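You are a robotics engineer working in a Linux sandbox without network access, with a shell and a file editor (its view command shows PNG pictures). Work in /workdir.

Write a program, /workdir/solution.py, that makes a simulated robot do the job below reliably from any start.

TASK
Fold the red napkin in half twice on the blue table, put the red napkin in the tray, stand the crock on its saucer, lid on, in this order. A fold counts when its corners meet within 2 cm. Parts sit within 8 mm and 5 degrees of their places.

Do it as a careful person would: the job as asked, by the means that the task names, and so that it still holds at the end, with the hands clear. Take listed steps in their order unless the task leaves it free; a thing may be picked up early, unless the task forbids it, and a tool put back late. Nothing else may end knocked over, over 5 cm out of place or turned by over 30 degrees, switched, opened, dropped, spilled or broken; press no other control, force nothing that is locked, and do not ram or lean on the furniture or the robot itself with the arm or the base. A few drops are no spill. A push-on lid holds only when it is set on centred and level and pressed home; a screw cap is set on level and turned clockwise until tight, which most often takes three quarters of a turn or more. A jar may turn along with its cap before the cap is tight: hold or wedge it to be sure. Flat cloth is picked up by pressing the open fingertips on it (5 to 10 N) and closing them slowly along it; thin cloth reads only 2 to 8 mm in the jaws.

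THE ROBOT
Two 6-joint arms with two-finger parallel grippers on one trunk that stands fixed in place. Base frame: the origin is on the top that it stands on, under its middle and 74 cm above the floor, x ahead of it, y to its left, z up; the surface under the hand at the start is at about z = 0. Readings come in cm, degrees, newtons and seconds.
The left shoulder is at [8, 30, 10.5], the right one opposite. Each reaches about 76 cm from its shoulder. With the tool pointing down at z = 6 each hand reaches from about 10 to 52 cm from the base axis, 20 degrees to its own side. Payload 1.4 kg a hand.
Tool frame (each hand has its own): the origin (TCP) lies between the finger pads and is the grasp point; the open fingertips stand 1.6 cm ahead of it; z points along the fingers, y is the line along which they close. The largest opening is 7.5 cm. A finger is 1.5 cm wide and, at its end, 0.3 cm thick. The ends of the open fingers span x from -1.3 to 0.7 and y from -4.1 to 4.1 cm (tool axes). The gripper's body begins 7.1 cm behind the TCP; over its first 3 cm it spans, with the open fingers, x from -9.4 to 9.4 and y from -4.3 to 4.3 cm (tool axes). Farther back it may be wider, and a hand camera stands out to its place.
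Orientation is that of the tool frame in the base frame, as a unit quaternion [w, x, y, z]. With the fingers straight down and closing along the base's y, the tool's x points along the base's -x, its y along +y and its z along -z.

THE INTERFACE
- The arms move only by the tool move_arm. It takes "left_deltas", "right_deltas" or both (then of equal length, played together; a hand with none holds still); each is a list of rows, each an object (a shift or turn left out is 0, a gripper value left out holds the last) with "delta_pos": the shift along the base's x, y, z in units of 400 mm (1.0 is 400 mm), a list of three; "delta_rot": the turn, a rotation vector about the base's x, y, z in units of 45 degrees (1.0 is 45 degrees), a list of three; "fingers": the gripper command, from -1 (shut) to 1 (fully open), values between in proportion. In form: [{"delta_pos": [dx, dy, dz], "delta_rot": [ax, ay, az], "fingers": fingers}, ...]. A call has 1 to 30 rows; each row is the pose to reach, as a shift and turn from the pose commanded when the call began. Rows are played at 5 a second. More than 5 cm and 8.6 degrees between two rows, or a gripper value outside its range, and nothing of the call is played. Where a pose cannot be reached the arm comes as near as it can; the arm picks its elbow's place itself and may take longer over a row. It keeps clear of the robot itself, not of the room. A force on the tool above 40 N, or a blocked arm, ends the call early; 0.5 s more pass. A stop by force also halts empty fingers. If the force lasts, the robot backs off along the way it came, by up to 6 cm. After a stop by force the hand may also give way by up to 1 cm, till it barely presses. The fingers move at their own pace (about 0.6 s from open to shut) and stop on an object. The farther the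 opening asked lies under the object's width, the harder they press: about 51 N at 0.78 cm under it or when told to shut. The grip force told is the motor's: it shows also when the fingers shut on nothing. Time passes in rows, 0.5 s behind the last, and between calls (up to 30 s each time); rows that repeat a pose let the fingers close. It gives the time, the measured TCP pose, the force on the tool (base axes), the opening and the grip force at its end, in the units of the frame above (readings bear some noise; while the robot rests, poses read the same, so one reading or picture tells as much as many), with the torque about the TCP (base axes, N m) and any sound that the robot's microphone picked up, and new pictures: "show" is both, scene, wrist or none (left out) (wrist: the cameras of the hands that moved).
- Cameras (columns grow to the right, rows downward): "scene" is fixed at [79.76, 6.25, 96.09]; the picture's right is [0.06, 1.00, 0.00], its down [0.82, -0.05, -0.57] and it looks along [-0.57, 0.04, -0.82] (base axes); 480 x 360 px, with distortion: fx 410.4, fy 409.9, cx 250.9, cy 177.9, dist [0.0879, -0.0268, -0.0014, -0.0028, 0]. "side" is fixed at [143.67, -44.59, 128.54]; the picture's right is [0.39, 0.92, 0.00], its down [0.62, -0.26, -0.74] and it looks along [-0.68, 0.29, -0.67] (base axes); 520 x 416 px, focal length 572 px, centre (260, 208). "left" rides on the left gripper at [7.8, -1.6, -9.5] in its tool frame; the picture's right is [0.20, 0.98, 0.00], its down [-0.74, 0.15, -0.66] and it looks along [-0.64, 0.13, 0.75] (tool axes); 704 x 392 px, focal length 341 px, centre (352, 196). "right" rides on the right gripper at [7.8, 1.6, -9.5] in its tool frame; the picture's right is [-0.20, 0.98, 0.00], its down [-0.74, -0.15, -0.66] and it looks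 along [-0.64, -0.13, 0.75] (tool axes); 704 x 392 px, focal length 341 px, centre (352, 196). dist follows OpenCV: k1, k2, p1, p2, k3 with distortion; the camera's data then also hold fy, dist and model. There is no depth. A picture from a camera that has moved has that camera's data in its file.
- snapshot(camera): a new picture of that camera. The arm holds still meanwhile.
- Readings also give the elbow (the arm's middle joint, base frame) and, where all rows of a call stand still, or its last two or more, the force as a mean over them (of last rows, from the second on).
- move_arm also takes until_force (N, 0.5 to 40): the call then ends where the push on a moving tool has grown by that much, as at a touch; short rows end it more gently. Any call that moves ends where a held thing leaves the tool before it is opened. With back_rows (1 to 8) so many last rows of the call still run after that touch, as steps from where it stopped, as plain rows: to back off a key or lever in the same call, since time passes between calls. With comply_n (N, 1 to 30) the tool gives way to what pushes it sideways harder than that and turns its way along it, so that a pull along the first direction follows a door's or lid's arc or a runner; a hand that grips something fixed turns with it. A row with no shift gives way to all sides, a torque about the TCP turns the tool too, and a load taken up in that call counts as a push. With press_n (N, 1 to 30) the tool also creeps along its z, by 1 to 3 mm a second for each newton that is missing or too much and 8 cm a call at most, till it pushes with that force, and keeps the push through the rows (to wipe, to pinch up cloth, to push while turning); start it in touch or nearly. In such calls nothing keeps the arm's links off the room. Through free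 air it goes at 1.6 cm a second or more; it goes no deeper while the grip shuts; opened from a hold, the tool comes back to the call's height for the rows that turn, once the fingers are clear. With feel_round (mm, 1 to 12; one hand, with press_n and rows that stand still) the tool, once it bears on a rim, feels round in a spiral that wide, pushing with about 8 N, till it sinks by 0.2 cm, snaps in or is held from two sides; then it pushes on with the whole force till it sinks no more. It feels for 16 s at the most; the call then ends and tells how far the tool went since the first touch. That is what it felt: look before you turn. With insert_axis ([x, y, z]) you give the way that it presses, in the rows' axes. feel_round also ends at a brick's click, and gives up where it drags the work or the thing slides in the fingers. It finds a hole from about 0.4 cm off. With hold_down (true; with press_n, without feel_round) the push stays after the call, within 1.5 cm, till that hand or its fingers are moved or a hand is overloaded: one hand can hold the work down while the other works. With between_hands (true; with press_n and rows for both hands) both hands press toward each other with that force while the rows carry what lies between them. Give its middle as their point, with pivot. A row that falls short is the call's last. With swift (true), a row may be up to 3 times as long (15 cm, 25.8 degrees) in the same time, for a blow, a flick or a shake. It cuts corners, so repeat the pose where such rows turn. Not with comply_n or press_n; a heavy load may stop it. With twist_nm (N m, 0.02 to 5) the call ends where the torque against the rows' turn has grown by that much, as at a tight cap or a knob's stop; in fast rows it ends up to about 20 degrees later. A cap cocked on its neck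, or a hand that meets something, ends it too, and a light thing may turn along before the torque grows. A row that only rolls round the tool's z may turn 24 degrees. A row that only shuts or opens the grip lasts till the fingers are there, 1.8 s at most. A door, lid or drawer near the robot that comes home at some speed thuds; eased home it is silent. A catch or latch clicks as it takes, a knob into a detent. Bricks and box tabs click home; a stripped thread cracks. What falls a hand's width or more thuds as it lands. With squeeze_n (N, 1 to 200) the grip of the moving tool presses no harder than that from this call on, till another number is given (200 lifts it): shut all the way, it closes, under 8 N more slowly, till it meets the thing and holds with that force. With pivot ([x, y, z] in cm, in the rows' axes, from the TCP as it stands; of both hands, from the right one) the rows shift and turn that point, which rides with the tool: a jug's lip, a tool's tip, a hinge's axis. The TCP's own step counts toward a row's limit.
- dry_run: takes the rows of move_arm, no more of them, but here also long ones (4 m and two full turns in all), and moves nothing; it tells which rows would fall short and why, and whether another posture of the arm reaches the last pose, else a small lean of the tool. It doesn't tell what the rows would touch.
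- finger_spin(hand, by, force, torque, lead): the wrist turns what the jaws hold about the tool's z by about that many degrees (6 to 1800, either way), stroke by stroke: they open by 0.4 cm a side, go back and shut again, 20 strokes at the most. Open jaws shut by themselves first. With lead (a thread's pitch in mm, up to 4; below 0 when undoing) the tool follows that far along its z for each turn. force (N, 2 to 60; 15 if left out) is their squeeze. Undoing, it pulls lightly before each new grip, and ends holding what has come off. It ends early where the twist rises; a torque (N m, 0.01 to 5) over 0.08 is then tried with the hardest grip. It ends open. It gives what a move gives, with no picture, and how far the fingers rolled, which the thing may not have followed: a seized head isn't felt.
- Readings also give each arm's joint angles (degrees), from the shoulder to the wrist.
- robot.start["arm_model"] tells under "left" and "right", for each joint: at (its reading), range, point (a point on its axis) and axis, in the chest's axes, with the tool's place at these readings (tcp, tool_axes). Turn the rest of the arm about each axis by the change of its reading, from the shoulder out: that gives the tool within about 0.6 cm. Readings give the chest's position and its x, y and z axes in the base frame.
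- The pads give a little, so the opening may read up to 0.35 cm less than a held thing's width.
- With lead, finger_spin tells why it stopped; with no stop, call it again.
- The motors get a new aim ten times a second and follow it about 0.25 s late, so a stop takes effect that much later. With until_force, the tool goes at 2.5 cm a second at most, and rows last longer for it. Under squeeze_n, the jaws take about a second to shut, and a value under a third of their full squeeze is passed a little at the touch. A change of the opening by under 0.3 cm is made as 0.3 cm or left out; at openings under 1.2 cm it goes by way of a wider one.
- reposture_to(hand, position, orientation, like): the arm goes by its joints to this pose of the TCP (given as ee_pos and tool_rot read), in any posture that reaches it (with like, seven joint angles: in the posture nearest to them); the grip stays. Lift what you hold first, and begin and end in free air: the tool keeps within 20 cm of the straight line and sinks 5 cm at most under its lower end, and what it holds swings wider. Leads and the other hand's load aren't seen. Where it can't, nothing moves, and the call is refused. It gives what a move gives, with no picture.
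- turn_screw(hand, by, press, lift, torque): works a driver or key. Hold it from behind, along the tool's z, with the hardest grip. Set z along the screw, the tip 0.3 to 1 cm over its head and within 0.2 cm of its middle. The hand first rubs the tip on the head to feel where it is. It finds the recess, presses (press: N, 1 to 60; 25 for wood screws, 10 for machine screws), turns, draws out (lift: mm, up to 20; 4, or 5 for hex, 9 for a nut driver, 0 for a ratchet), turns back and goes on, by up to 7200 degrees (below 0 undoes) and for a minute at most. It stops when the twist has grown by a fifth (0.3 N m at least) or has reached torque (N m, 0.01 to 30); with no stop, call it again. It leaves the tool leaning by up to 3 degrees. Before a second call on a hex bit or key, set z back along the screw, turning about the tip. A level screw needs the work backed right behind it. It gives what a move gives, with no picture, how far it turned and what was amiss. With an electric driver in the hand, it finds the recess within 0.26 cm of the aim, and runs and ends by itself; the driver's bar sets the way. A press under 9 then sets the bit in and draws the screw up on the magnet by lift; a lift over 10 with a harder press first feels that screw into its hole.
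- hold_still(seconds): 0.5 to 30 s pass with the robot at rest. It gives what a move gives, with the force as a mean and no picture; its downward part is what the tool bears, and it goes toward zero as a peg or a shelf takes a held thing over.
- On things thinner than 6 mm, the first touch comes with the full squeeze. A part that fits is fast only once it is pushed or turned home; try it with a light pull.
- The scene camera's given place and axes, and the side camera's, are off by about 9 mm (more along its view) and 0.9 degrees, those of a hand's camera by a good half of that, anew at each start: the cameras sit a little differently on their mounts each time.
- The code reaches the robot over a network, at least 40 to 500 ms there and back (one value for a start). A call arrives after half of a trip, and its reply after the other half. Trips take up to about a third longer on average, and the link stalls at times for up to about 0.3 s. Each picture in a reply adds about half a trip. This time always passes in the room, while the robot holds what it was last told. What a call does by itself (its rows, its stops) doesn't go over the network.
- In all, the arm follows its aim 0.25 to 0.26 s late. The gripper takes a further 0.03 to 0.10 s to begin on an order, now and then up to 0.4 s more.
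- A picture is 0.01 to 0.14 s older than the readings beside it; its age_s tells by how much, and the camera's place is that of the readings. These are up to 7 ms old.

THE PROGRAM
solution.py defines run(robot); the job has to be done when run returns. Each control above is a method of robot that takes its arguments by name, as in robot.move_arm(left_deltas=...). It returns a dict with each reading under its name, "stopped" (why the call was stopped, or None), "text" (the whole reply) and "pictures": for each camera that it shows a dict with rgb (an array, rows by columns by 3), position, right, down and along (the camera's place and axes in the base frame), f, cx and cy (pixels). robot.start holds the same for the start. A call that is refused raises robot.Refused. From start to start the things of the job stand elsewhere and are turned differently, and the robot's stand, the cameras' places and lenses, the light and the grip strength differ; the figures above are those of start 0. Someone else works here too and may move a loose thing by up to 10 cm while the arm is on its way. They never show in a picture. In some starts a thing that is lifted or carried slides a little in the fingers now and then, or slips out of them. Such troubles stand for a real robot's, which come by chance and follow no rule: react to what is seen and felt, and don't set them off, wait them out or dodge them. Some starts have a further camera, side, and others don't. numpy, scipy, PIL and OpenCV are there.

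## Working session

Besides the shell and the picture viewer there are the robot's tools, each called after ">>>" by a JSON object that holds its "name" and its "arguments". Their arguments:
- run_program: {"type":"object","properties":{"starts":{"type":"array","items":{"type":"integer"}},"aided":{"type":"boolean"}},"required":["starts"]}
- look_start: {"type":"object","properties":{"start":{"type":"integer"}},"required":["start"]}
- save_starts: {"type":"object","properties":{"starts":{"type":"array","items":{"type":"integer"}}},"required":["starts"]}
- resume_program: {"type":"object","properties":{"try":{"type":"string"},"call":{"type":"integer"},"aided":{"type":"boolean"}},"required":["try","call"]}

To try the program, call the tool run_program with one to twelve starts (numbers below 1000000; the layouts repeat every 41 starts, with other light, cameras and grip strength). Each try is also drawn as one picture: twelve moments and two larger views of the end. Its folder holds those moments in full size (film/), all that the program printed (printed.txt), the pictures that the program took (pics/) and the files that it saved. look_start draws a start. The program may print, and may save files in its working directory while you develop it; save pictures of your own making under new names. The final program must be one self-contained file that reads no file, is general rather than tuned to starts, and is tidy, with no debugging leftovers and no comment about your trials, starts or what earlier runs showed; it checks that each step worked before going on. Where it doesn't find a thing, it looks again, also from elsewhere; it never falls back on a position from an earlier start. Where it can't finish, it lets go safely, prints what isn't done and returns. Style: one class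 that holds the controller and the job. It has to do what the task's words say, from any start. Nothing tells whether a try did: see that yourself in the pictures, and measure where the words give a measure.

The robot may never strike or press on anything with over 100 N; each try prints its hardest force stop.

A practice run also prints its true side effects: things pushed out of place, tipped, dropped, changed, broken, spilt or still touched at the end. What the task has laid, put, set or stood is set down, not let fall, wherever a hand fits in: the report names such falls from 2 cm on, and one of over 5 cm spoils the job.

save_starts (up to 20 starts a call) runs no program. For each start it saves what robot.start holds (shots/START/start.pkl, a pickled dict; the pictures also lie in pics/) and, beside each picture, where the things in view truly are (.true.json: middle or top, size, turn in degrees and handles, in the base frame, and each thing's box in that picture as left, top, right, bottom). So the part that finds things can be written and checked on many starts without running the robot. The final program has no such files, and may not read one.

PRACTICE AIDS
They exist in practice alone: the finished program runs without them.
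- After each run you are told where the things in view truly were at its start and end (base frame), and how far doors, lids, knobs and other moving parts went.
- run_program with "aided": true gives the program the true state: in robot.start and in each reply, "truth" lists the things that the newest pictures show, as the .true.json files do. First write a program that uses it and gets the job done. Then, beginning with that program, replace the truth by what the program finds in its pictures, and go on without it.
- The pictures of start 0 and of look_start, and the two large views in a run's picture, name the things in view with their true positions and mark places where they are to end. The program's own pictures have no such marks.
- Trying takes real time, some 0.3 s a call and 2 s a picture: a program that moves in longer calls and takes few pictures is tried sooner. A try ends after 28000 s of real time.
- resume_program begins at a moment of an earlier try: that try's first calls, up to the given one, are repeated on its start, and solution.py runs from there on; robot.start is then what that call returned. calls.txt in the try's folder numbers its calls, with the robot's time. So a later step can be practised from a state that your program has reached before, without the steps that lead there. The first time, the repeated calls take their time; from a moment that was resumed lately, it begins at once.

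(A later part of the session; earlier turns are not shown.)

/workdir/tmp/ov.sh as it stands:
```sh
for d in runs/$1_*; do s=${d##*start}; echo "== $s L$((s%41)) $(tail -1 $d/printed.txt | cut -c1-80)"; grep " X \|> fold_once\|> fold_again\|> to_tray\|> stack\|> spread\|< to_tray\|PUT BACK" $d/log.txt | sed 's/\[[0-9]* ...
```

>>> {"name": "run_program", "arguments": {"starts": [1930,1969,1970,1973,1974,1979,1982,1987,1990,1997,2001,2006], "aided": true}}

```text
start 1930: the program ran to its end; ended at 832 s after 498 calls; force stops 0; side effects: none; picture: runs/070_start1930/film.png
truly, at the start (base frame, cm): red napkin middle [27.0, 7.0, 2.0], its own corners [[31.6, 2.1, 0.3], [31.0, 10.8, 0.1], [20.2, 15.2, 0.1], [25.7, 4.0, 5.0]], 19% lying open; blue table top [14.5, 5.0, 0.0], turned 90.0 degrees; tray tray top [33.0, 40.0, 0.6], turned 90.0 degrees; saucer middle [41.0, -21.2, 0.8], turned -86.0 degrees; soup crock middle [23.4, -40.0, 3.3], turned 66.0 degrees; crock lid middle [20.0, -14.6, 2.0], turned 133.0 degrees; tray middle [33.0, 40.0, 1.1], turned 90.0 degrees
truly, at the end (base frame, cm): red napkin middle [29.9, 4.4, 0.2], its own corners [[39.1, -9.8, 0.9], [39.2, -9.3, 0.8], [34.9, 20.8, 0.1], [35.3, 19.5, 0.9]], 51% lying open; blue table top [14.5, 5.0, 0.0], turned 90.0 degrees; tray tray top [32.9, 40.0, 0.6], turned 90.0 degrees; saucer middle [41.0, -21.2, 0.8], turned -86.0 degrees; soup crock middle [23.4, -40.0, 3.3], turned 66.0 degrees; crock lid middle [15.9, -18.2, 2.0], turned 132.0 degrees; tray middle [32.9, 40.0, 1.1], turned 90.0 degrees
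stopped time

start 1969: the program ran to its end; ended at 832 s after 552 calls; force stops 0; side effects: none; picture: runs/070_start1969/film.png
truly, at the start (base frame, cm): red napkin middle [27.8, -27.8, 1.6], its own corners [[36.4, -27.3, 1.4], [28.4, -21.0, 0.1], [17.4, -26.3, 0.2], [25.6, -43.5, 0.1]], 28% lying open; blue table top [19.5, -30.0, 0.0], turned 90.0 degrees; tray tray top [38.0, 5.0, 0.6], turned 90.0 degrees; saucer middle [40.2, -73.2, 0.8], turned 6.0 degrees; soup crock middle [24.0, -77.4, 3.3], turned 18.0 degrees; crock lid middle [11.2, -50.1, 2.0], turned 45.0 degrees; tray middle [38.0, 5.0, 1.1], turned 90.0 degrees
truly, at the end (base frame, cm): red napkin middle [41.8, -30.9, 0.2], its own corners [[46.9, -15.0, 0.6], [49.6, -45.6, 1.6], [51.1, -44.7, 0.3], [45.7, -15.7, 0.1]], 52% lying open; blue table top [19.5, -30.0, 0.0], turned 90.0 degrees; tray tray top [38.0, 5.0, 0.6], turned 90.0 degrees; saucer middle [40.2, -73.2, 0.8], turned 6.0 degrees; soup crock middle [24.0, -77.4, 3.3], turned 18.0 degrees; crock lid middle [11.2, -50.1, 2.0], turned 45.0 degrees; tray middle [38.0, 5.0, 1.1], turned 90.0 degrees
stopped time

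start 1970: the program ran to its end; ended at 830 s after 464 calls; force stops 0; side effects: none; picture: runs/070_start1970/film.png
truly, at the start (base frame, cm): red napkin middle [26.7, 14.2, 2.0], its own corners [[33.9, 12.5, 1.0], [28.5, 19.7, 0.1], [17.6, 17.6, 0.1], [30.0, 8.6, 0.7]], 18% lying open; blue table top [14.5, 10.0, 0.0], turned 90.0 degrees; tray tray top [33.0, 45.0, 0.6], turned 90.0 degrees; saucer middle [38.4, -15.5, 0.8], turned 77.0 degrees; soup crock middle [30.6, -33.6, 3.3], turned 150.0 degrees; crock lid middle [13.8, -12.3, 2.0], turned -91.0 degrees; tray middle [33.0, 45.0, 1.1], turned 90.0 degrees
truly, at the end (base frame, cm): red napkin middle [33.0, 45.4, 1.1], its own corners [[40.3, 36.4, 0.7], [39.6, 37.1, 1.9], [38.0, 36.6, 1.6], [38.3, 39.7, 3.0]], 26% lying open; blue table top [14.5, 10.0, 0.0], turned 90.0 degrees; tray tray top [33.0, 45.0, 0.6], turned 90.0 degrees; saucer middle [38.4, -15.5, 0.8], turned 77.0 degrees; soup crock middle [30.6, -33.6, 3.3], turned 150.0 degrees; crock lid middle [13.8, -12.3, 2.0], turned -91.0 degrees; tray middle [33.0, 45.0, 1.1], turned 90.0 degrees
stopped time

start 1973: the program ran to its end; ended at 442 s after 334 calls; force stops 0; side effects: none; picture: runs/070_start1973/film.png
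truly, at the start (base frame, cm): red napkin middle [26.1, 16.1, 2.2], its own corners [[32.9, 12.7, 0.1], [28.5, 21.2, 0.1], [17.0, 20.6, 0.1], [26.4, 9.6, 0.5]], 19% lying open; blue table top [19.5, 15.0, 0.0], turned 90.0 degrees; tray tray top [38.0, 50.0, 0.6], turned 90.0 degrees; saucer middle [46.5, -22.5, 0.8], turned 110.0 degrees; soup crock middle [24.8, -24.3, 3.3], turned 168.0 degrees; crock lid middle [15.5, -9.5, 2.0], turned -3.0 degrees; tray middle [38.0, 50.0, 1.1], turned 90.0 degrees
truly, at the end (base frame, cm): red napkin middle [38.1, 51.4, 1.4], its own corners [[45.5, 44.6, 1.3], [45.8, 44.7, 1.3], [46.2, 45.9, 1.4], [46.8, 45.7, 1.6]], 23% lying open; blue table top [19.5, 15.0, 0.0], turned 90.0 degrees; tray tray top [38.0, 50.0, 0.6], turned 90.0 degrees; saucer middle [46.5, -22.5, 0.8], turned 110.0 degrees; soup crock middle [46.7, -22.5, 3.9], turned 160.0 degrees; crock lid middle [46.7, -22.3, 8.4], turned -59.0 degrees; tray middle [38.0, 50.0, 1.1], turned 90.0 degrees
end 442

start 1974: the program ran to its end; ended at 833 s after 574 calls; force stops 0; side effects: none; picture: runs/070_start1974/film.png
truly, at the start (base frame, cm): red napkin middle [21.5, 37.1, 1.9], its own corners [[28.8, 32.8, 0.7], [26.2, 41.5, 0.1], [16.8, 45.3, 0.1], [18.5, 28.9, 0.1]], 20% lying open; blue table top [14.5, 35.0, 0.0], turned 90.0 degrees; tray tray top [33.0, 70.0, 0.6], turned 90.0 degrees; saucer middle [42.6, 2.8, 0.8], turned -134.0 degrees; soup crock middle [18.5, -1.3, 3.3], turned 119.0 degrees; crock lid middle [17.0, 17.7, 2.0], turned 47.0 degrees; tray middle [33.0, 70.0, 1.1], turned 90.0 degrees
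truly, at the end (base frame, cm): red napkin middle [34.0, -15.0, 0.2], its own corners [[48.8, 1.2, 0.1], [18.6, -1.1, 1.6], [19.1, -30.8, 0.9], [50.1, -29.4, 0.1]], 98% lying open; blue table top [14.5, 35.0, 0.0], turned 90.0 degrees; tray tray top [33.0, 70.0, 0.6], turned 90.0 degrees; saucer middle [42.8, 9.8, 0.8], turned -134.0 degrees; soup crock middle [13.2, 11.0, 3.3], turned 123.0 degrees; crock lid middle [27.5, 11.4, 2.0], turned -4.0 degrees
stopped time

start 1979: the program ran to its end; ended at 528 s after 377 calls; force stops 0; side effects: none; picture: runs/070_start1979/film.png
truly, at the start (base frame, cm): red napkin middle [35.2, 2.9, 1.9], its own corners [[43.6, 0.9, 0.2], [38.9, 8.4, 0.1], [27.0, 9.9, 0.1], [36.2, -3.7, 0.1]], 19% lying open; blue table top [19.5, 0.0, 0.0], turned 90.0 degrees; tray tray top [38.0, 35.0, 0.6], turned 90.0 degrees; saucer middle [43.8, -29.4, 0.8], turned 123.0 degrees; soup crock middle [23.9, -35.6, 3.3], turned -11.0 degrees; crock lid middle [13.5, -5.7, 2.0], turned 173.0 degrees; tray middle [38.0, 35.0, 1.1], turned 90.0 degrees
truly, at the end (base frame, cm): red napkin middle [38.3, 36.1, 1.3], its own corners [[46.1, 28.7, 0.7], [43.5, 29.3, 0.8], [45.5, 28.4, 0.7], [44.7, 29.2, 1.5]], 24% lying open; blue table top [19.5, 0.0, 0.0], turned 90.0 degrees; tray tray top [38.0, 35.0, 0.6], turned 90.0 degrees; saucer middle [43.8, -29.4, 0.8], turned 123.0 degrees; soup crock middle [44.0, -29.6, 3.9], turned 5.0 degrees; crock lid middle [43.9, -29.6, 8.4], turned 100.0 degrees; tray middle [38.0, 35.0, 1.1], turned 90.0 degrees
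end 528

start 1982: the program ran to its end; ended at 830 s after 577 calls; force stops 0; side effects: tray napkin is still touched; picture: runs/070_start1982/film.png
truly, at the start (base frame, cm): red napkin middle [26.5, 36.7, 1.9], its own corners [[33.4, 35.9, 1.2], [26.6, 42.3, 0.1], [17.9, 39.8, 0.1], [30.5, 26.1, 1.9]], 19% lying open; blue table top [14.5, 35.0, 0.0], turned 90.0 degrees; tray tray top [33.0, 70.0, 0.6], turned 90.0 degrees; saucer middle [36.7, -10.5, 0.8], turned 139.0 degrees; soup crock middle [13.4, -2.5, 3.3], turned 36.0 degrees; crock lid middle [24.2, 19.5, 2.0], turned -177.0 degrees; tray middle [33.0, 70.0, 1.1], turned 90.0 degrees
truly, at the end (base frame, cm): red napkin middle [27.2, 18.6, 0.3], its own corners [[43.5, 4.6, 0.4], [14.0, 6.7, 0.4], [15.3, 31.7, 0.1], [39.4, 34.7, 0.1]], 86% lying open; blue table top [14.5, 35.0, 0.0], turned 90.0 degrees; tray tray top [33.0, 70.0, 0.6], turned 90.0 degrees; saucer middle [36.7, -10.5, 0.8], turned 139.0 degrees; soup crock middle [13.4, -2.5, 3.3], turned 36.0 degrees; crock lid middle [15.2, 48.6, 2.0], turned -88.0 degrees; tray middle [33.0, 70.0, 1.1], turned 90.0 degrees
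stopped time

start 1987: the program ran to its end; ended at 832 s after 548 calls; force stops 0; side effects: tray napkin is still touched; picture: runs/070_start1987/film.png
truly, at the start (base frame, cm): red napkin middle [16.9, 12.7, 1.6], its own corners [[25.2, 13.6, 0.9], [18.1, 19.8, 0.1], [6.8, 13.2, 0.1], [13.2, -1.8, 0.1]], 25% lying open; blue table top [9.5, 10.0, 0.0], turned 90.0 degrees; tray tray top [28.0, 45.0, 0.6], turned 90.0 degrees; saucer middle [32.0, -7.4, 0.8], turned -77.0 degrees; soup crock middle [20.7, -34.2, 3.3], turned -33.0 degrees; crock lid middle [8.0, -13.1, 2.0], turned 152.0 degrees; tray middle [28.0, 45.0, 1.1], turned 90.0 degrees
truly, at the end (base frame, cm): red napkin middle [32.0, 13.5, 23.3], its own corners [[33.3, -0.1, 32.7], [34.1, 15.4, 13.4], [34.4, 25.1, 35.7], [26.9, 12.4, 9.5]], 22% lying open; blue table top [9.5, 10.0, 0.0], turned 90.0 degrees; tray tray top [27.8, 45.4, 0.6], turned 89.0 degrees; saucer middle [37.6, -13.3, 0.8], turned -80.0 degrees; soup crock middle [20.7, -34.2, 3.3], turned -33.0 degrees; crock lid middle [8.0, -13.1, 2.0], turned 152.0 degrees; tray middle [27.8, 45.4, 1.1], turned 89.0 degrees
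stopped time

start 1990: the program ran to its end; ended at 831 s after 556 calls; force stops 0; side effects: none; picture: runs/070_start1990/film.png
truly, at the start (base frame, cm): red napkin middle [23.5, 9.1, 2.2], its own corners [[31.4, 7.3, 0.2], [25.5, 14.6, 0.1], [14.1, 13.6, 0.1], [24.4, 2.9, 0.9]], 18% lying open; tray tray top [33.0, 40.0, 0.6], turned 90.0 degrees; saucer middle [41.3, -17.7, 0.8], turned -14.0 degrees; soup crock middle [36.2, -35.7, 3.3], turned -10.0 degrees; crock lid middle [12.6, -13.8, 2.0], turned -51.0 degrees; tray middle [33.0, 40.0, 1.1], turned 90.0 degrees
truly, at the end (base frame, cm): red napkin middle [31.1, 10.8, 0.1], its own corners [[18.2, -7.4, 0.7], [48.7, -1.2, 0.4], [44.3, 27.8, 0.3], [13.9, 22.5, 1.1]], 97% lying open; blue table top [14.5, 5.0, 0.0], turned 90.0 degrees; tray tray top [33.0, 40.0, 0.6], turned 90.0 degrees; saucer middle [41.3, -17.7, 0.8], turned -14.0 degrees; soup crock middle [36.2, -35.7, 3.3], turned -10.0 degrees; crock lid middle [12.1, -14.2, 2.0], turned -52.0 degrees; tray middle [33.0, 40.0, 1.1], turned 90.0 degrees
stopped time

start 1997: the program ran to its end; ended at 623 s after 380 calls; force stops 0; side effects: none; picture: runs/070_start1997/film.png
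truly, at the start (base frame, cm): red napkin middle [22.0, 38.1, 2.4], its own corners [[29.4, 37.5, 0.4], [22.9, 43.3, 0.1], [11.9, 41.9, 0.1], [25.4, 33.3, 0.1]], 18% lying open; blue table top [14.5, 35.0, 0.0], turned 90.0 degrees; tray tray top [33.0, 70.0, 0.6], turned 90.0 degrees; saucer middle [39.2, 17.8, 0.8], turned 2.0 degrees; soup crock middle [9.7, -10.1, 3.3], turned 91.0 degrees; crock lid middle [19.3, 14.8, 2.0], turned -178.0 degrees; tray middle [33.0, 70.0, 1.1], turned 90.0 degrees
truly, at the end (base frame, cm): red napkin middle [34.3, 71.8, 1.0], its own corners [[42.8, 66.7, 2.1], [43.0, 66.2, 1.0], [42.9, 65.6, 1.2], [42.7, 65.5, 1.1]], 25% lying open; blue table top [14.5, 35.0, 0.0], turned 90.0 degrees; tray tray top [33.0, 70.0, 0.6], turned 90.0 degrees; saucer middle [39.2, 17.8, 0.8], turned 2.0 degrees; soup crock middle [39.0, 17.8, 3.9], turned 155.0 degrees; crock lid middle [39.0, 17.8, 8.4], turned -149.0 degrees
end 623

start 2001: the program ran to its end; ended at 464 s after 333 calls; force stops 0; side effects: none; picture: runs/070_start2001/film.png
truly, at the start (base frame, cm): red napkin middle [27.6, -0.7, 1.8], its own corners [[33.5, -3.6, 0.5], [31.6, 5.0, 0.1], [20.6, 8.1, 0.8], [26.7, -6.5, 1.7]], 24% lying open; blue table top [14.5, 5.0, 0.0], turned 90.0 degrees; tray tray top [33.0, 40.0, 0.6], turned 90.0 degrees; saucer middle [43.3, -15.0, 0.8], turned 164.0 degrees; soup crock middle [17.9, -40.9, 3.3], turned 17.0 degrees; crock lid middle [20.4, -13.8, 2.0], turned -85.0 degrees; tray middle [33.0, 40.0, 1.1], turned 90.0 degrees
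truly, at the end (base frame, cm): red napkin middle [33.3, 40.4, 1.0], its own corners [[25.9, 32.9, 1.6], [25.1, 33.6, 1.2], [26.7, 32.7, 0.7], [25.9, 33.0, 0.7]], 25% lying open; blue table top [14.5, 5.0, 0.0], turned 90.0 degrees; tray tray top [33.0, 40.0, 0.6], turned 90.0 degrees; saucer middle [43.3, -15.0, 0.8], turned 164.0 degrees; soup crock middle [43.3, -15.0, 3.9], turned 60.0 degrees; crock lid middle [43.2, -14.9, 8.4], turned -112.0 degrees; tray middle [33.0, 40.0, 1.1], turned 90.0 degrees
end 464

start 2006: the program ran to its end; ended at 832 s after 520 calls; force stops 0; side effects: tray napkin is still touched; picture: runs/070_start2006/film.png
truly, at the start (base frame, cm): red napkin middle [27.4, 30.9, 2.1], its own corners [[35.0, 31.0, 0.1], [27.9, 37.2, 0.1], [14.9, 31.1, 0.5], [30.0, 24.7, 2.0]], 19% lying open; blue table top [14.5, 35.0, 0.0], turned 90.0 degrees; tray tray top [33.0, 70.0, 0.6], turned 90.0 degrees; saucer middle [39.9, 7.3, 0.8], turned 17.0 degrees; soup crock middle [36.6, -11.6, 3.3], turned 92.0 degrees; crock lid middle [16.9, 0.7, 2.0], turned -63.0 degrees; tray middle [33.0, 70.0, 1.1], turned 90.0 degrees
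truly, at the end (base frame, cm): red napkin middle [52.8, 33.2, 20.7], its own corners [[53.0, 47.8, 32.0], [52.2, 45.2, 5.3], [49.5, 17.6, 7.7], [56.4, 21.5, 28.5]], 14% lying open; blue table top [14.5, 35.0, 0.0], turned 90.0 degrees; tray tray top [33.0, 70.0, 0.6], turned 90.0 degrees; saucer middle [39.6, 6.6, 0.8], turned 16.0 degrees; soup crock middle [36.6, -11.6, 3.3], turned 92.0 degrees; crock lid middle [16.9, 0.7, 2.0], turned -63.0 degrees; tray middle [33.0, 70.0, 1.1], turned 90.0 degrees
stopped time
```

```bash
cd /workdir; bash tmp/ov.sh 070 2>&1 | cut -c1-400
```

```text
== 1930 L3 stopped time
29 spread | 218 fold_once | 242 X  slipped out of the finger | 255 spread | 336 fold_once | 485 X 's corners do not meet | 493 spread | 745 fold_once | 
== 1969 L1 stopped time
27 spread | 301 fold_once | 457 X 's corners do not meet | 465 spread | 796 fold_once | 
== 1970 L2 stopped time
30 spread | 252 fold_once | 345 fold_again | 407 to_tray | 444 X 's corners do not meet | 452 spread | 634 fold_once | 736 fold_again | 790 to_tray | 
== 1973 L5 end 442
25 spread | 200 fold_once | 282 fold_again | 320 to_tray | 353 TRAYOK | 353 stack | 
== 1974 L6 stopped time
57 spread | 388 fold_once | 530 X 's corners do not meet | 537 spread | 825 fold_once | 
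== 1979 L11 end 528
24 spread | 272 fold_once | 386 fold_again | 430 to_tray | 469 TRAYOK | 469 stack | 
== 1982 L14 stopped time
102 spread | 349 fold_once | 500 X 's corners do not meet | 506 spread | 686 fold_once | 805 X  was not taken by its corn | 814 spread | 
== 1987 L19 stopped time
26 spread | 361 fold_once | 501 fold_again | 564 X a hand did not get to  | 570 spread | 
== 1990 L22 stopped time
29 spread | 184 fold_once | 267 fold_again | 336 X 's corners do not meet | 344 spread | 470 fold_once | 614 X 's corners do not meet | 622 spread | 811 fold_once | 
== 1997 L29 end 623
29 spread | 360 fold_once | 452 fold_again | 504 to_tray | 542 TRAYOK | 542 stack | 
== 2001 L33 end 464
28 spread | 214 fold_once | 296 fold_again | 345 to_tray | 405 TRAYOK | 405 stack | 
== 2006 L38 stopped time
25 spread | 225 fold_once | 492 X 's corners do not meet | 499 spread | 635 X  slipped out of the finger | 646 spread | 
```

```bash
cd /workdir; for r in runs/070*; do echo "== $r"; grep " P " $r/log.txt | grep -v misfit | cut -c1-130 | awk '{$1="";print}' | tail -14; done
```

```text
== runs/070_start1930
 387s] P doubled folded 5.9 [0. 5.9 0.4 0.9] [3.8 1.7 2.2 0.7]
 411s] P doubled mapped 6.0 [-0.1 6. 0.4 0.9] [3.6 1.9 2.2 0.8]
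 440s] P doubled mapped 6.1 [-0.3 6.1 0.5 0.8] [ 4.3 -0.2 1. 0.4]
 459s] P doubled mapped 6.0 [-0.3 6. 0.5 0.9] [ 4.3 -0.1 0.9 0.6]
 485s] P doubled mapped 6.0 [-0.3 6. 0.5 0.9] [ 4.4 -0.2 1. 0.5]
 778s] P doubled folded 1.9 [1.7 0.3 1. 0.1] [-0.6 0.3 1. 1. ]
 807s] P doubled mapped 2.0 [1.7 0.5 1. 0.1] [-0.6 0.2 1.1 1. ]
== runs/070_start1969
 362s] P doubled folded 2.6 [ 2.4 -0.5 1.6 0.6] [-0.6 0.2 0.1 0.1]
 374s] P doubled mapped 2.6 [ 2.4 -0.5 1.6 0.6] [-0.6 0.2 0.1 0.1]
 408s] P doubled mapped 2.5 [ 2.2 -0.6 1.5 0.5] [-0.5 0.1 0.1 0.1]
 430s] P doubled mapped 2.2 [ 1.9 -0.8 1.4 0.6] [-0.5 0.1 0.1 0.1]
 457s] P doubled mapped 2.2 [ 1.9 -0.9 1.4 0.6] [-0.5 0.1 0.1 0.1]
 826s] P doubled folded 2.2 [-0.5 -1.3 0.6 0.1] [-0.6 1.6 1.6 0.3]
 832s] P doubled mapped 2.2 [-0.5 -1.3 0.6 0.1] [-0.6 1.6 1.6 0.3]
== runs/070_start1970
 316s] P doubled mapped 0.6 [ 0.1 -0.4 0.1 0.1] [-0.5 -0.1 1.3 1. ]
 345s] P doubled mapped 0.3 [ 0.1 -0.2 0.1 0.1] [-0.3 0.1 0.6 0.6]
 372s] P quartered unstroked 2.1 [-0.4 0.2 0. ] [ 0.6 -1.1 1.3] [0.3 0.1 0.8] A z 0.5 top 2.1
 386s] P quartered unstroked 1.9 [-0.3 0.2 0. ] [ 0.6 -1.2 1. ] [ 0.3 -0. 0.7] A z 0.5 top 2.2
 407s] P quartered mapped 1.8 [-0.2 0.4 0. ] [ 0.2 -1.3 0.7] [-0. -0.5 0.6] A z 0.3 top 2.1
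 426s] P tray pinched 1.3 [-0.2 0.4 0.1] [ 0.3 -0.6 0.9] [0.1 0.2 0.8] A z 0.3 top 4.2
 444s] P tray mapped 0.8 [ 0.3 0.3 -0.1] [-0. -0.2 0.5] [ 0.4 -0.2 0.5] A z 1.1 top 3.3
 673s] P doubled folded 2.1 [-0.6 1.2 1.7 0.1] [0.5 0.6 1.3 0.1]
 694s] P doubled mapped 2.1 [-0.7 1.4 1.6 0.1] [0.4 0.8 1.3 0.1]
 736s] P doubled mapped 1.6 [-0.9 0.9 0.7 0.1] [0.8 0.7 1.3 0.1]
 762s] P quartered unstroked 5.2 [0.7 0.5 1.2] [-0.2 1.2 1.4] [3.5 3. 2.4] A z 0.1 top 2.7
 774s] P quartered unstroked 4.4 [0.6 0.5 1.1] [-0.4 1.2 1.1] [2.8 2.5 2.3] A z 0.1 top 2.7
 790s] P quartered mapped 3.4 [0.6 0.3 0.8] [-0.5 1. 0.8] [1.9 1.6 2.3] A z 0.1 top 2.7
 814s] P tray pinched 3.7 [0.6 0.6 1.1] [-0.4 1.1 1.3] [2.1 1.9 2.4] A z 0.1 top 3.0
== runs/070_start1973
 228s] P doubled folded 2.0 [-0. -0.7 0.1 0.1] [0.9 1.1 2.2 0.8]
 253s] P doubled mapped 1.9 [-0.2 -0.7 0.1 0.1] [0.8 1.2 2.1 0.8]
 282s] P doubled mapped 0.5 [-0.1 -0.5 0.1 0.1] [-0.3 0. 1. 0.8]
 303s] P quartered unstroked 1.8 [-0.2 0.1 0.1] [ 0.4 -1.6 0.3] [ 0.7 -0.7 0.1] A z 0.8 top 2.3
 310s] P quartered unstroked 1.7 [-0.1 0.1 0. ] [ 0.4 -1.5 0.3] [ 0.8 -0.7 0. ] A z 0.7 top 2.1
 320s] P quartered mapped 1.7 [-0.1 0.1 0. ] [ 0.4 -1.5 0.2] [ 0.7 -0.9 0.1] A z 0.7 top 2.0
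 338s] P tray pinched 1.8 [-0.1 0.1 0.1] [ 0.6 -1.6 0.3] [ 1. -0.9 0.1] A z 0.6 top 4.6
 353s] P tray mapped 1.7 [-0. 0.3 0. ] [ 0.8 -1.2 0.3] [ 1.1 -0.6 0.1] A z 1.3 top 3.8
== runs/070_start1974
 430s] P doubled folded 2.9 [1.4 1.3 1.8 0.2] [ 2.9 -0.5 0.2 0.1]
 454s] P doubled mapped 2.9 [1.5 2. 1.8 0.3] [ 2.2 -0.1 0.2 0.1]
 486s] P doubled mapped 2.6 [0.2 0.4 0.2 0.1] [ 2.4 -1.1 0.3 0.1]
 508s] P doubled mapped 2.2 [0.3 0.4 0.2 0.1] [ 2. -1.1 0.1 0.1]
 530s] P doubled mapped 2.2 [0.3 0.5 0.2 0.1] [ 1.9 -1.1 0.1 0.1]
== runs/070_start1979
 296s] P doubled folded 2.1 [ 1.6 -0.6 2.1 0.9] [0.1 1.6 0.2 0.4]
 316s] P doubled mapped 2.2 [ 1.7 -0.7 2.1 0.9] [0. 1.6 0.2 0.4]
 347s] P doubled mapped 1.9 [ 1. -1.3 1. 0.7] [0.3 1.9 0.2 0.3]
 367s] P doubled mapped 1.9 [ 0.8 -1.3 0.8 0.8] [0.4 1.9 0.2 0.4]
 386s] P doubled mapped 2.0 [ 0.7 -1.5 0.9 0.8] [0.5 2. 0.2 0.3]
 408s] P quartered unstroked 3.0 [0.5 2. 0. ] [-0.4 -0.9 -0.1] [0.5 0.4 1.8] A z 0.2 top 2.7
 416s] P quartered unstroked 3.0 [0.5 1.9 0. ] [-0.3 -1. -0.1] [0.4 0.2 1.6] A z 0.2 top 2.7
 430s] P quartered mapped 2.6 [0.5 1.9 0. ] [-0.1 -0.7 -0.1] [0. 0. 1.] A z 0.2 top 2.6
 452s] P tray pinched 2.7 [0.5 2.1 0.1] [-0.2 -0.5 0. ] [0.3 0.2 0.8] A z 0.1 top 4.1
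 469s] P tray mapped 2.7 [0.5 2.6 0.1] [-0.3 0.6 0. ] [0.5 1.4 0.8] A z 0.7 top 3.7
== runs/070_start1982
 380s] P doubled folded 9.3 [2.1 5.6 0.3 0.1] [-0.8 9.3 0.5 0.2]
 408s] P doubled mapped 9.5 [2. 5.2 0.2 0.1] [-0.4 9.5 0.5 0.2]
 456s] P doubled mapped 9.0 [1.7 5.5 0.2 0.1] [1. 8.8 1.3 0.2]
 482s] P doubled mapped 9.0 [1.4 5.8 0.3 0.1] [1. 8.9 1.3 0.2]
 500s] P doubled mapped 9.0 [1.4 5.4 0.3 0.1] [1.1 8.8 1.3 0.2]
== runs/070_start1987
 428s] P doubled folded 8.6 [0.6 5.5 0.8 0.2] [-0. 8.6 0.3 0.4]
 452s] P doubled mapped 8.6 [0.3 5.7 0.7 0.2] [-0.2 8.6 0.3 0.4]
 478s] P doubled mapped 9.3 [-0.7 5.8 0.9 0.2] [-0.4 9.3 0.3 0.4]
 501s] P doubled mapped 9.3 [-0.6 7. 0.9 0.2] [-0.5 9.3 0.3 0.4]
 524s] P quartered unstroked 11.3 [-0.5 9.5 -0.4] [-1.3 3.8 0.3] [ 0.8 -1.8 0.4] A z 0.7 top 2.6
 534s] P quartered unstroked 11.6 [-0.7 9.6 -0.2] [-1.4 3.7 0.1] [ 1. -1.9 0. ] A z 0.5 top 2.1
 554s] P quartered mapped 12.4 [2.6 9.3 0. ] [-0.4 3.9 -0.2] [ 0.1 -2.8 -0.2] A z 0.3 top 2.1
 554s] P quartered unstroked 12.4 [2.6 9.3 0. ] [-0.4 3.9 -0.2] [ 0.1 -2.8 -0.2] A z 0.3 top 2.1
== runs/070_start1990
 234s] P doubled mapped 0.9 [-0.1 0. 0.2 0.1] [-0.3 0.4 1.9 1.1]
 267s] P doubled mapped 0.5 [-0.1 -0.2 0.1 0.1] [-0.2 -0.3 1. 0.7]
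 288s] P quartered unstroked 8.8 [-0.2 -0.2 0.2] [ 4.2 -0.5 -0.2] [8.6 0.6 0.1] A z 0.6 top 2.4
 300s] P quartered unstroked 8.7 [-0.2 -0.2 0.1] [ 4. -0.1 -0.2] [8.5 0.8 0. ] A z 0.6 top 2.6
 316s] P quartered mapped 8.6 [-0.2 -0.2 0.2] [ 3.5 -1.2 -0.2] [ 8.4 -0.4 0.1] A z 0.6 top 2.6
 316s] P quartered unstroked 8.6 [-0.2 -0.2 0.2] [ 3.5 -1.2 -0.2] [ 8.4 -0.4 0.1] A z 0.6 top 2.6
 334s] P quartered mapped 9.9 [-0.2 -0.1 0.2] [-0.6 -0.1 1.8] [9.3 0.8 1.3] A z 0.2 top 3.8
 334s] P quartered unstroked 9.9 [-0.2 -0.1 0.2] [-0.6 -0.1 1.8] [9.3 0.8 1.3] A z 0.2 top 3.8
 336s] P quartered mapped 9.9 [-0.2 -0.1 0.2] [-0.6 -0.1 1.8] [9.3 0.8 1.3] A z 0.2 top 3.8
 520s] P doubled folded 6.1 [ 5.4 -2.8 0.1 0.1] [1.9 1.5 1.2 0.3]
 543s] P doubled mapped 5.6 [ 5.2 -2.1 0.1 0.1] [2.2 2. 1. 0.3]
 574s] P doubled mapped 5.1 [ 4.5 -2.4 0.1 0.1] [4. 0.5 0.7 0.3]
 594s] P doubled mapped 6.2 [ 5.9 -2. 0.1 0.1] [4.1 0.4 0.6 0.3]
 614s] P doubled mapped 6.2 [ 5.9 -2.1 0.1 0.1] [4.1 0.4 0.7 0.3]
== runs/070_start1997
 392s] P doubled folded 1.7 [0.9 1.1 1.1 0.1] [-0.3 -1.2 0.9 1.1]
 418s] P doubled mapped 1.9 [0.9 1.3 1.1 0.1] [-0.2 -1.2 1. 1.1]
 452s] P doubled mapped 1.2 [0.2 0.2 1.3 0.1] [ 0.1 -1.1 0.4 0.6]
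 479s] P quartered unstroked 1.7 [-0. -0.9 -0.2] [ 0.3 -0.9 -0.2] [ 0.8 -0.6 1.3] A z 0.6 top 1.9
 488s] P quartered unstroked 1.6 [ 0.1 -0.9 -0.2] [ 0.3 -1.1 -0.3] [ 0.8 -0.8 1.2] A z 0.6 top 1.8
 504s] P quartered mapped 1.4 [ 0.1 -0.8 0. ] [ 0.3 -1.3 -0.3] [ 0.5 -1. 0.9] A z 0.4 top 1.6
 523s] P tray pinched 1.7 [ 0.1 -0.7 0. ] [ 0.4 -1. -0.2] [ 0.8 -0.7 1.3] A z 0.5 top 4.3
 542s] P tray mapped 1.6 [ 0.1 -0.2 0.1] [ 0.6 -0.4 -0.1] [ 1.2 -0.3 1. ] A z 1.1 top 2.7
== runs/070_start2001
 243s] P doubled folded 2.1 [0.7 1.5 1.4 0.1] [ 1. -0.8 1.1 0.1]
 265s] P doubled mapped 2.1 [0.7 1.5 1.4 0.1] [ 0.9 -0.8 1.1 0.1]
 296s] P doubled mapped 1.6 [-0.3 0.7 0.8 0.1] [ 1.1 -0.9 0.8 0.1]
 317s] P quartered unstroked 3.8 [ 1. -0.8 0.2] [-0.6 0.5 1. ] [3.2 0.3 0.7] A z 0.1 top 3.0
 328s] P quartered unstroked 2.3 [ 0.9 -0.8 0. ] [-0.6 0.4 0.7] [1.6 0.1 1. ] A z 0.1 top 3.0
 345s] P quartered mapped 2.1 [ 1.1 -0.7 0. ] [-0.8 0.3 0.5] [0.3 0.4 1.4] A z 0.1 top 2.8
 363s] P tray pinched 2.0 [ 0.8 -0.5 0. ] [-0.9 0.4 0.5] [0.2 0.4 1.4] A z 0.1 top 4.0
 374s] P tray mapped 1.9 [ 0.9 -0.2 -0.1] [-0.6 0.8 0.5] [0.8 0.2 1.2] A z 0.8 top 3.0
 389s] P tray mapped 1.8 [ 0.8 -0.3 0. ] [-0.7 0.6 0.5] [0.1 0. 1.2] A z 0.7 top 2.9
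 405s] P tray mapped 1.9 [ 0.8 -0.3 0. ] [-0.8 0.6 0.5] [ 0. -0.1 0.9] A z 0.7 top 2.9
== runs/070_start2006
 327s] P doubled folded 1.9 [-0.8 1.3 0.2 0.1] [1.3 0.5 1.5 0.2]
 340s] P doubled mapped 1.9 [-0.8 1.3 0.2 0.1] [1.3 0.5 1.5 0.2]
 396s] P doubled mapped 1.6 [-0.9 1. 0.1 -0.4] [1.2 0.3 1.3 0.2]
 421s] P doubled mapped 1.8 [-1. 0.8 0.3 -1. ] [1.1 0.4 1.3 0.2]
 444s] P doubled mapped 2.1 [-0.2 1.5 0.2 0.1] [1.5 0.9 1.3 0.2]
 468s] P doubled mapped 2.0 [-0.3 1.5 0.2 0.1] [1.5 0.9 1.2 0.2]
 492s] P doubled mapped 2.0 [-0.2 1.4 0.2 0.1] [1.5 0.9 1.2 0.2]
```

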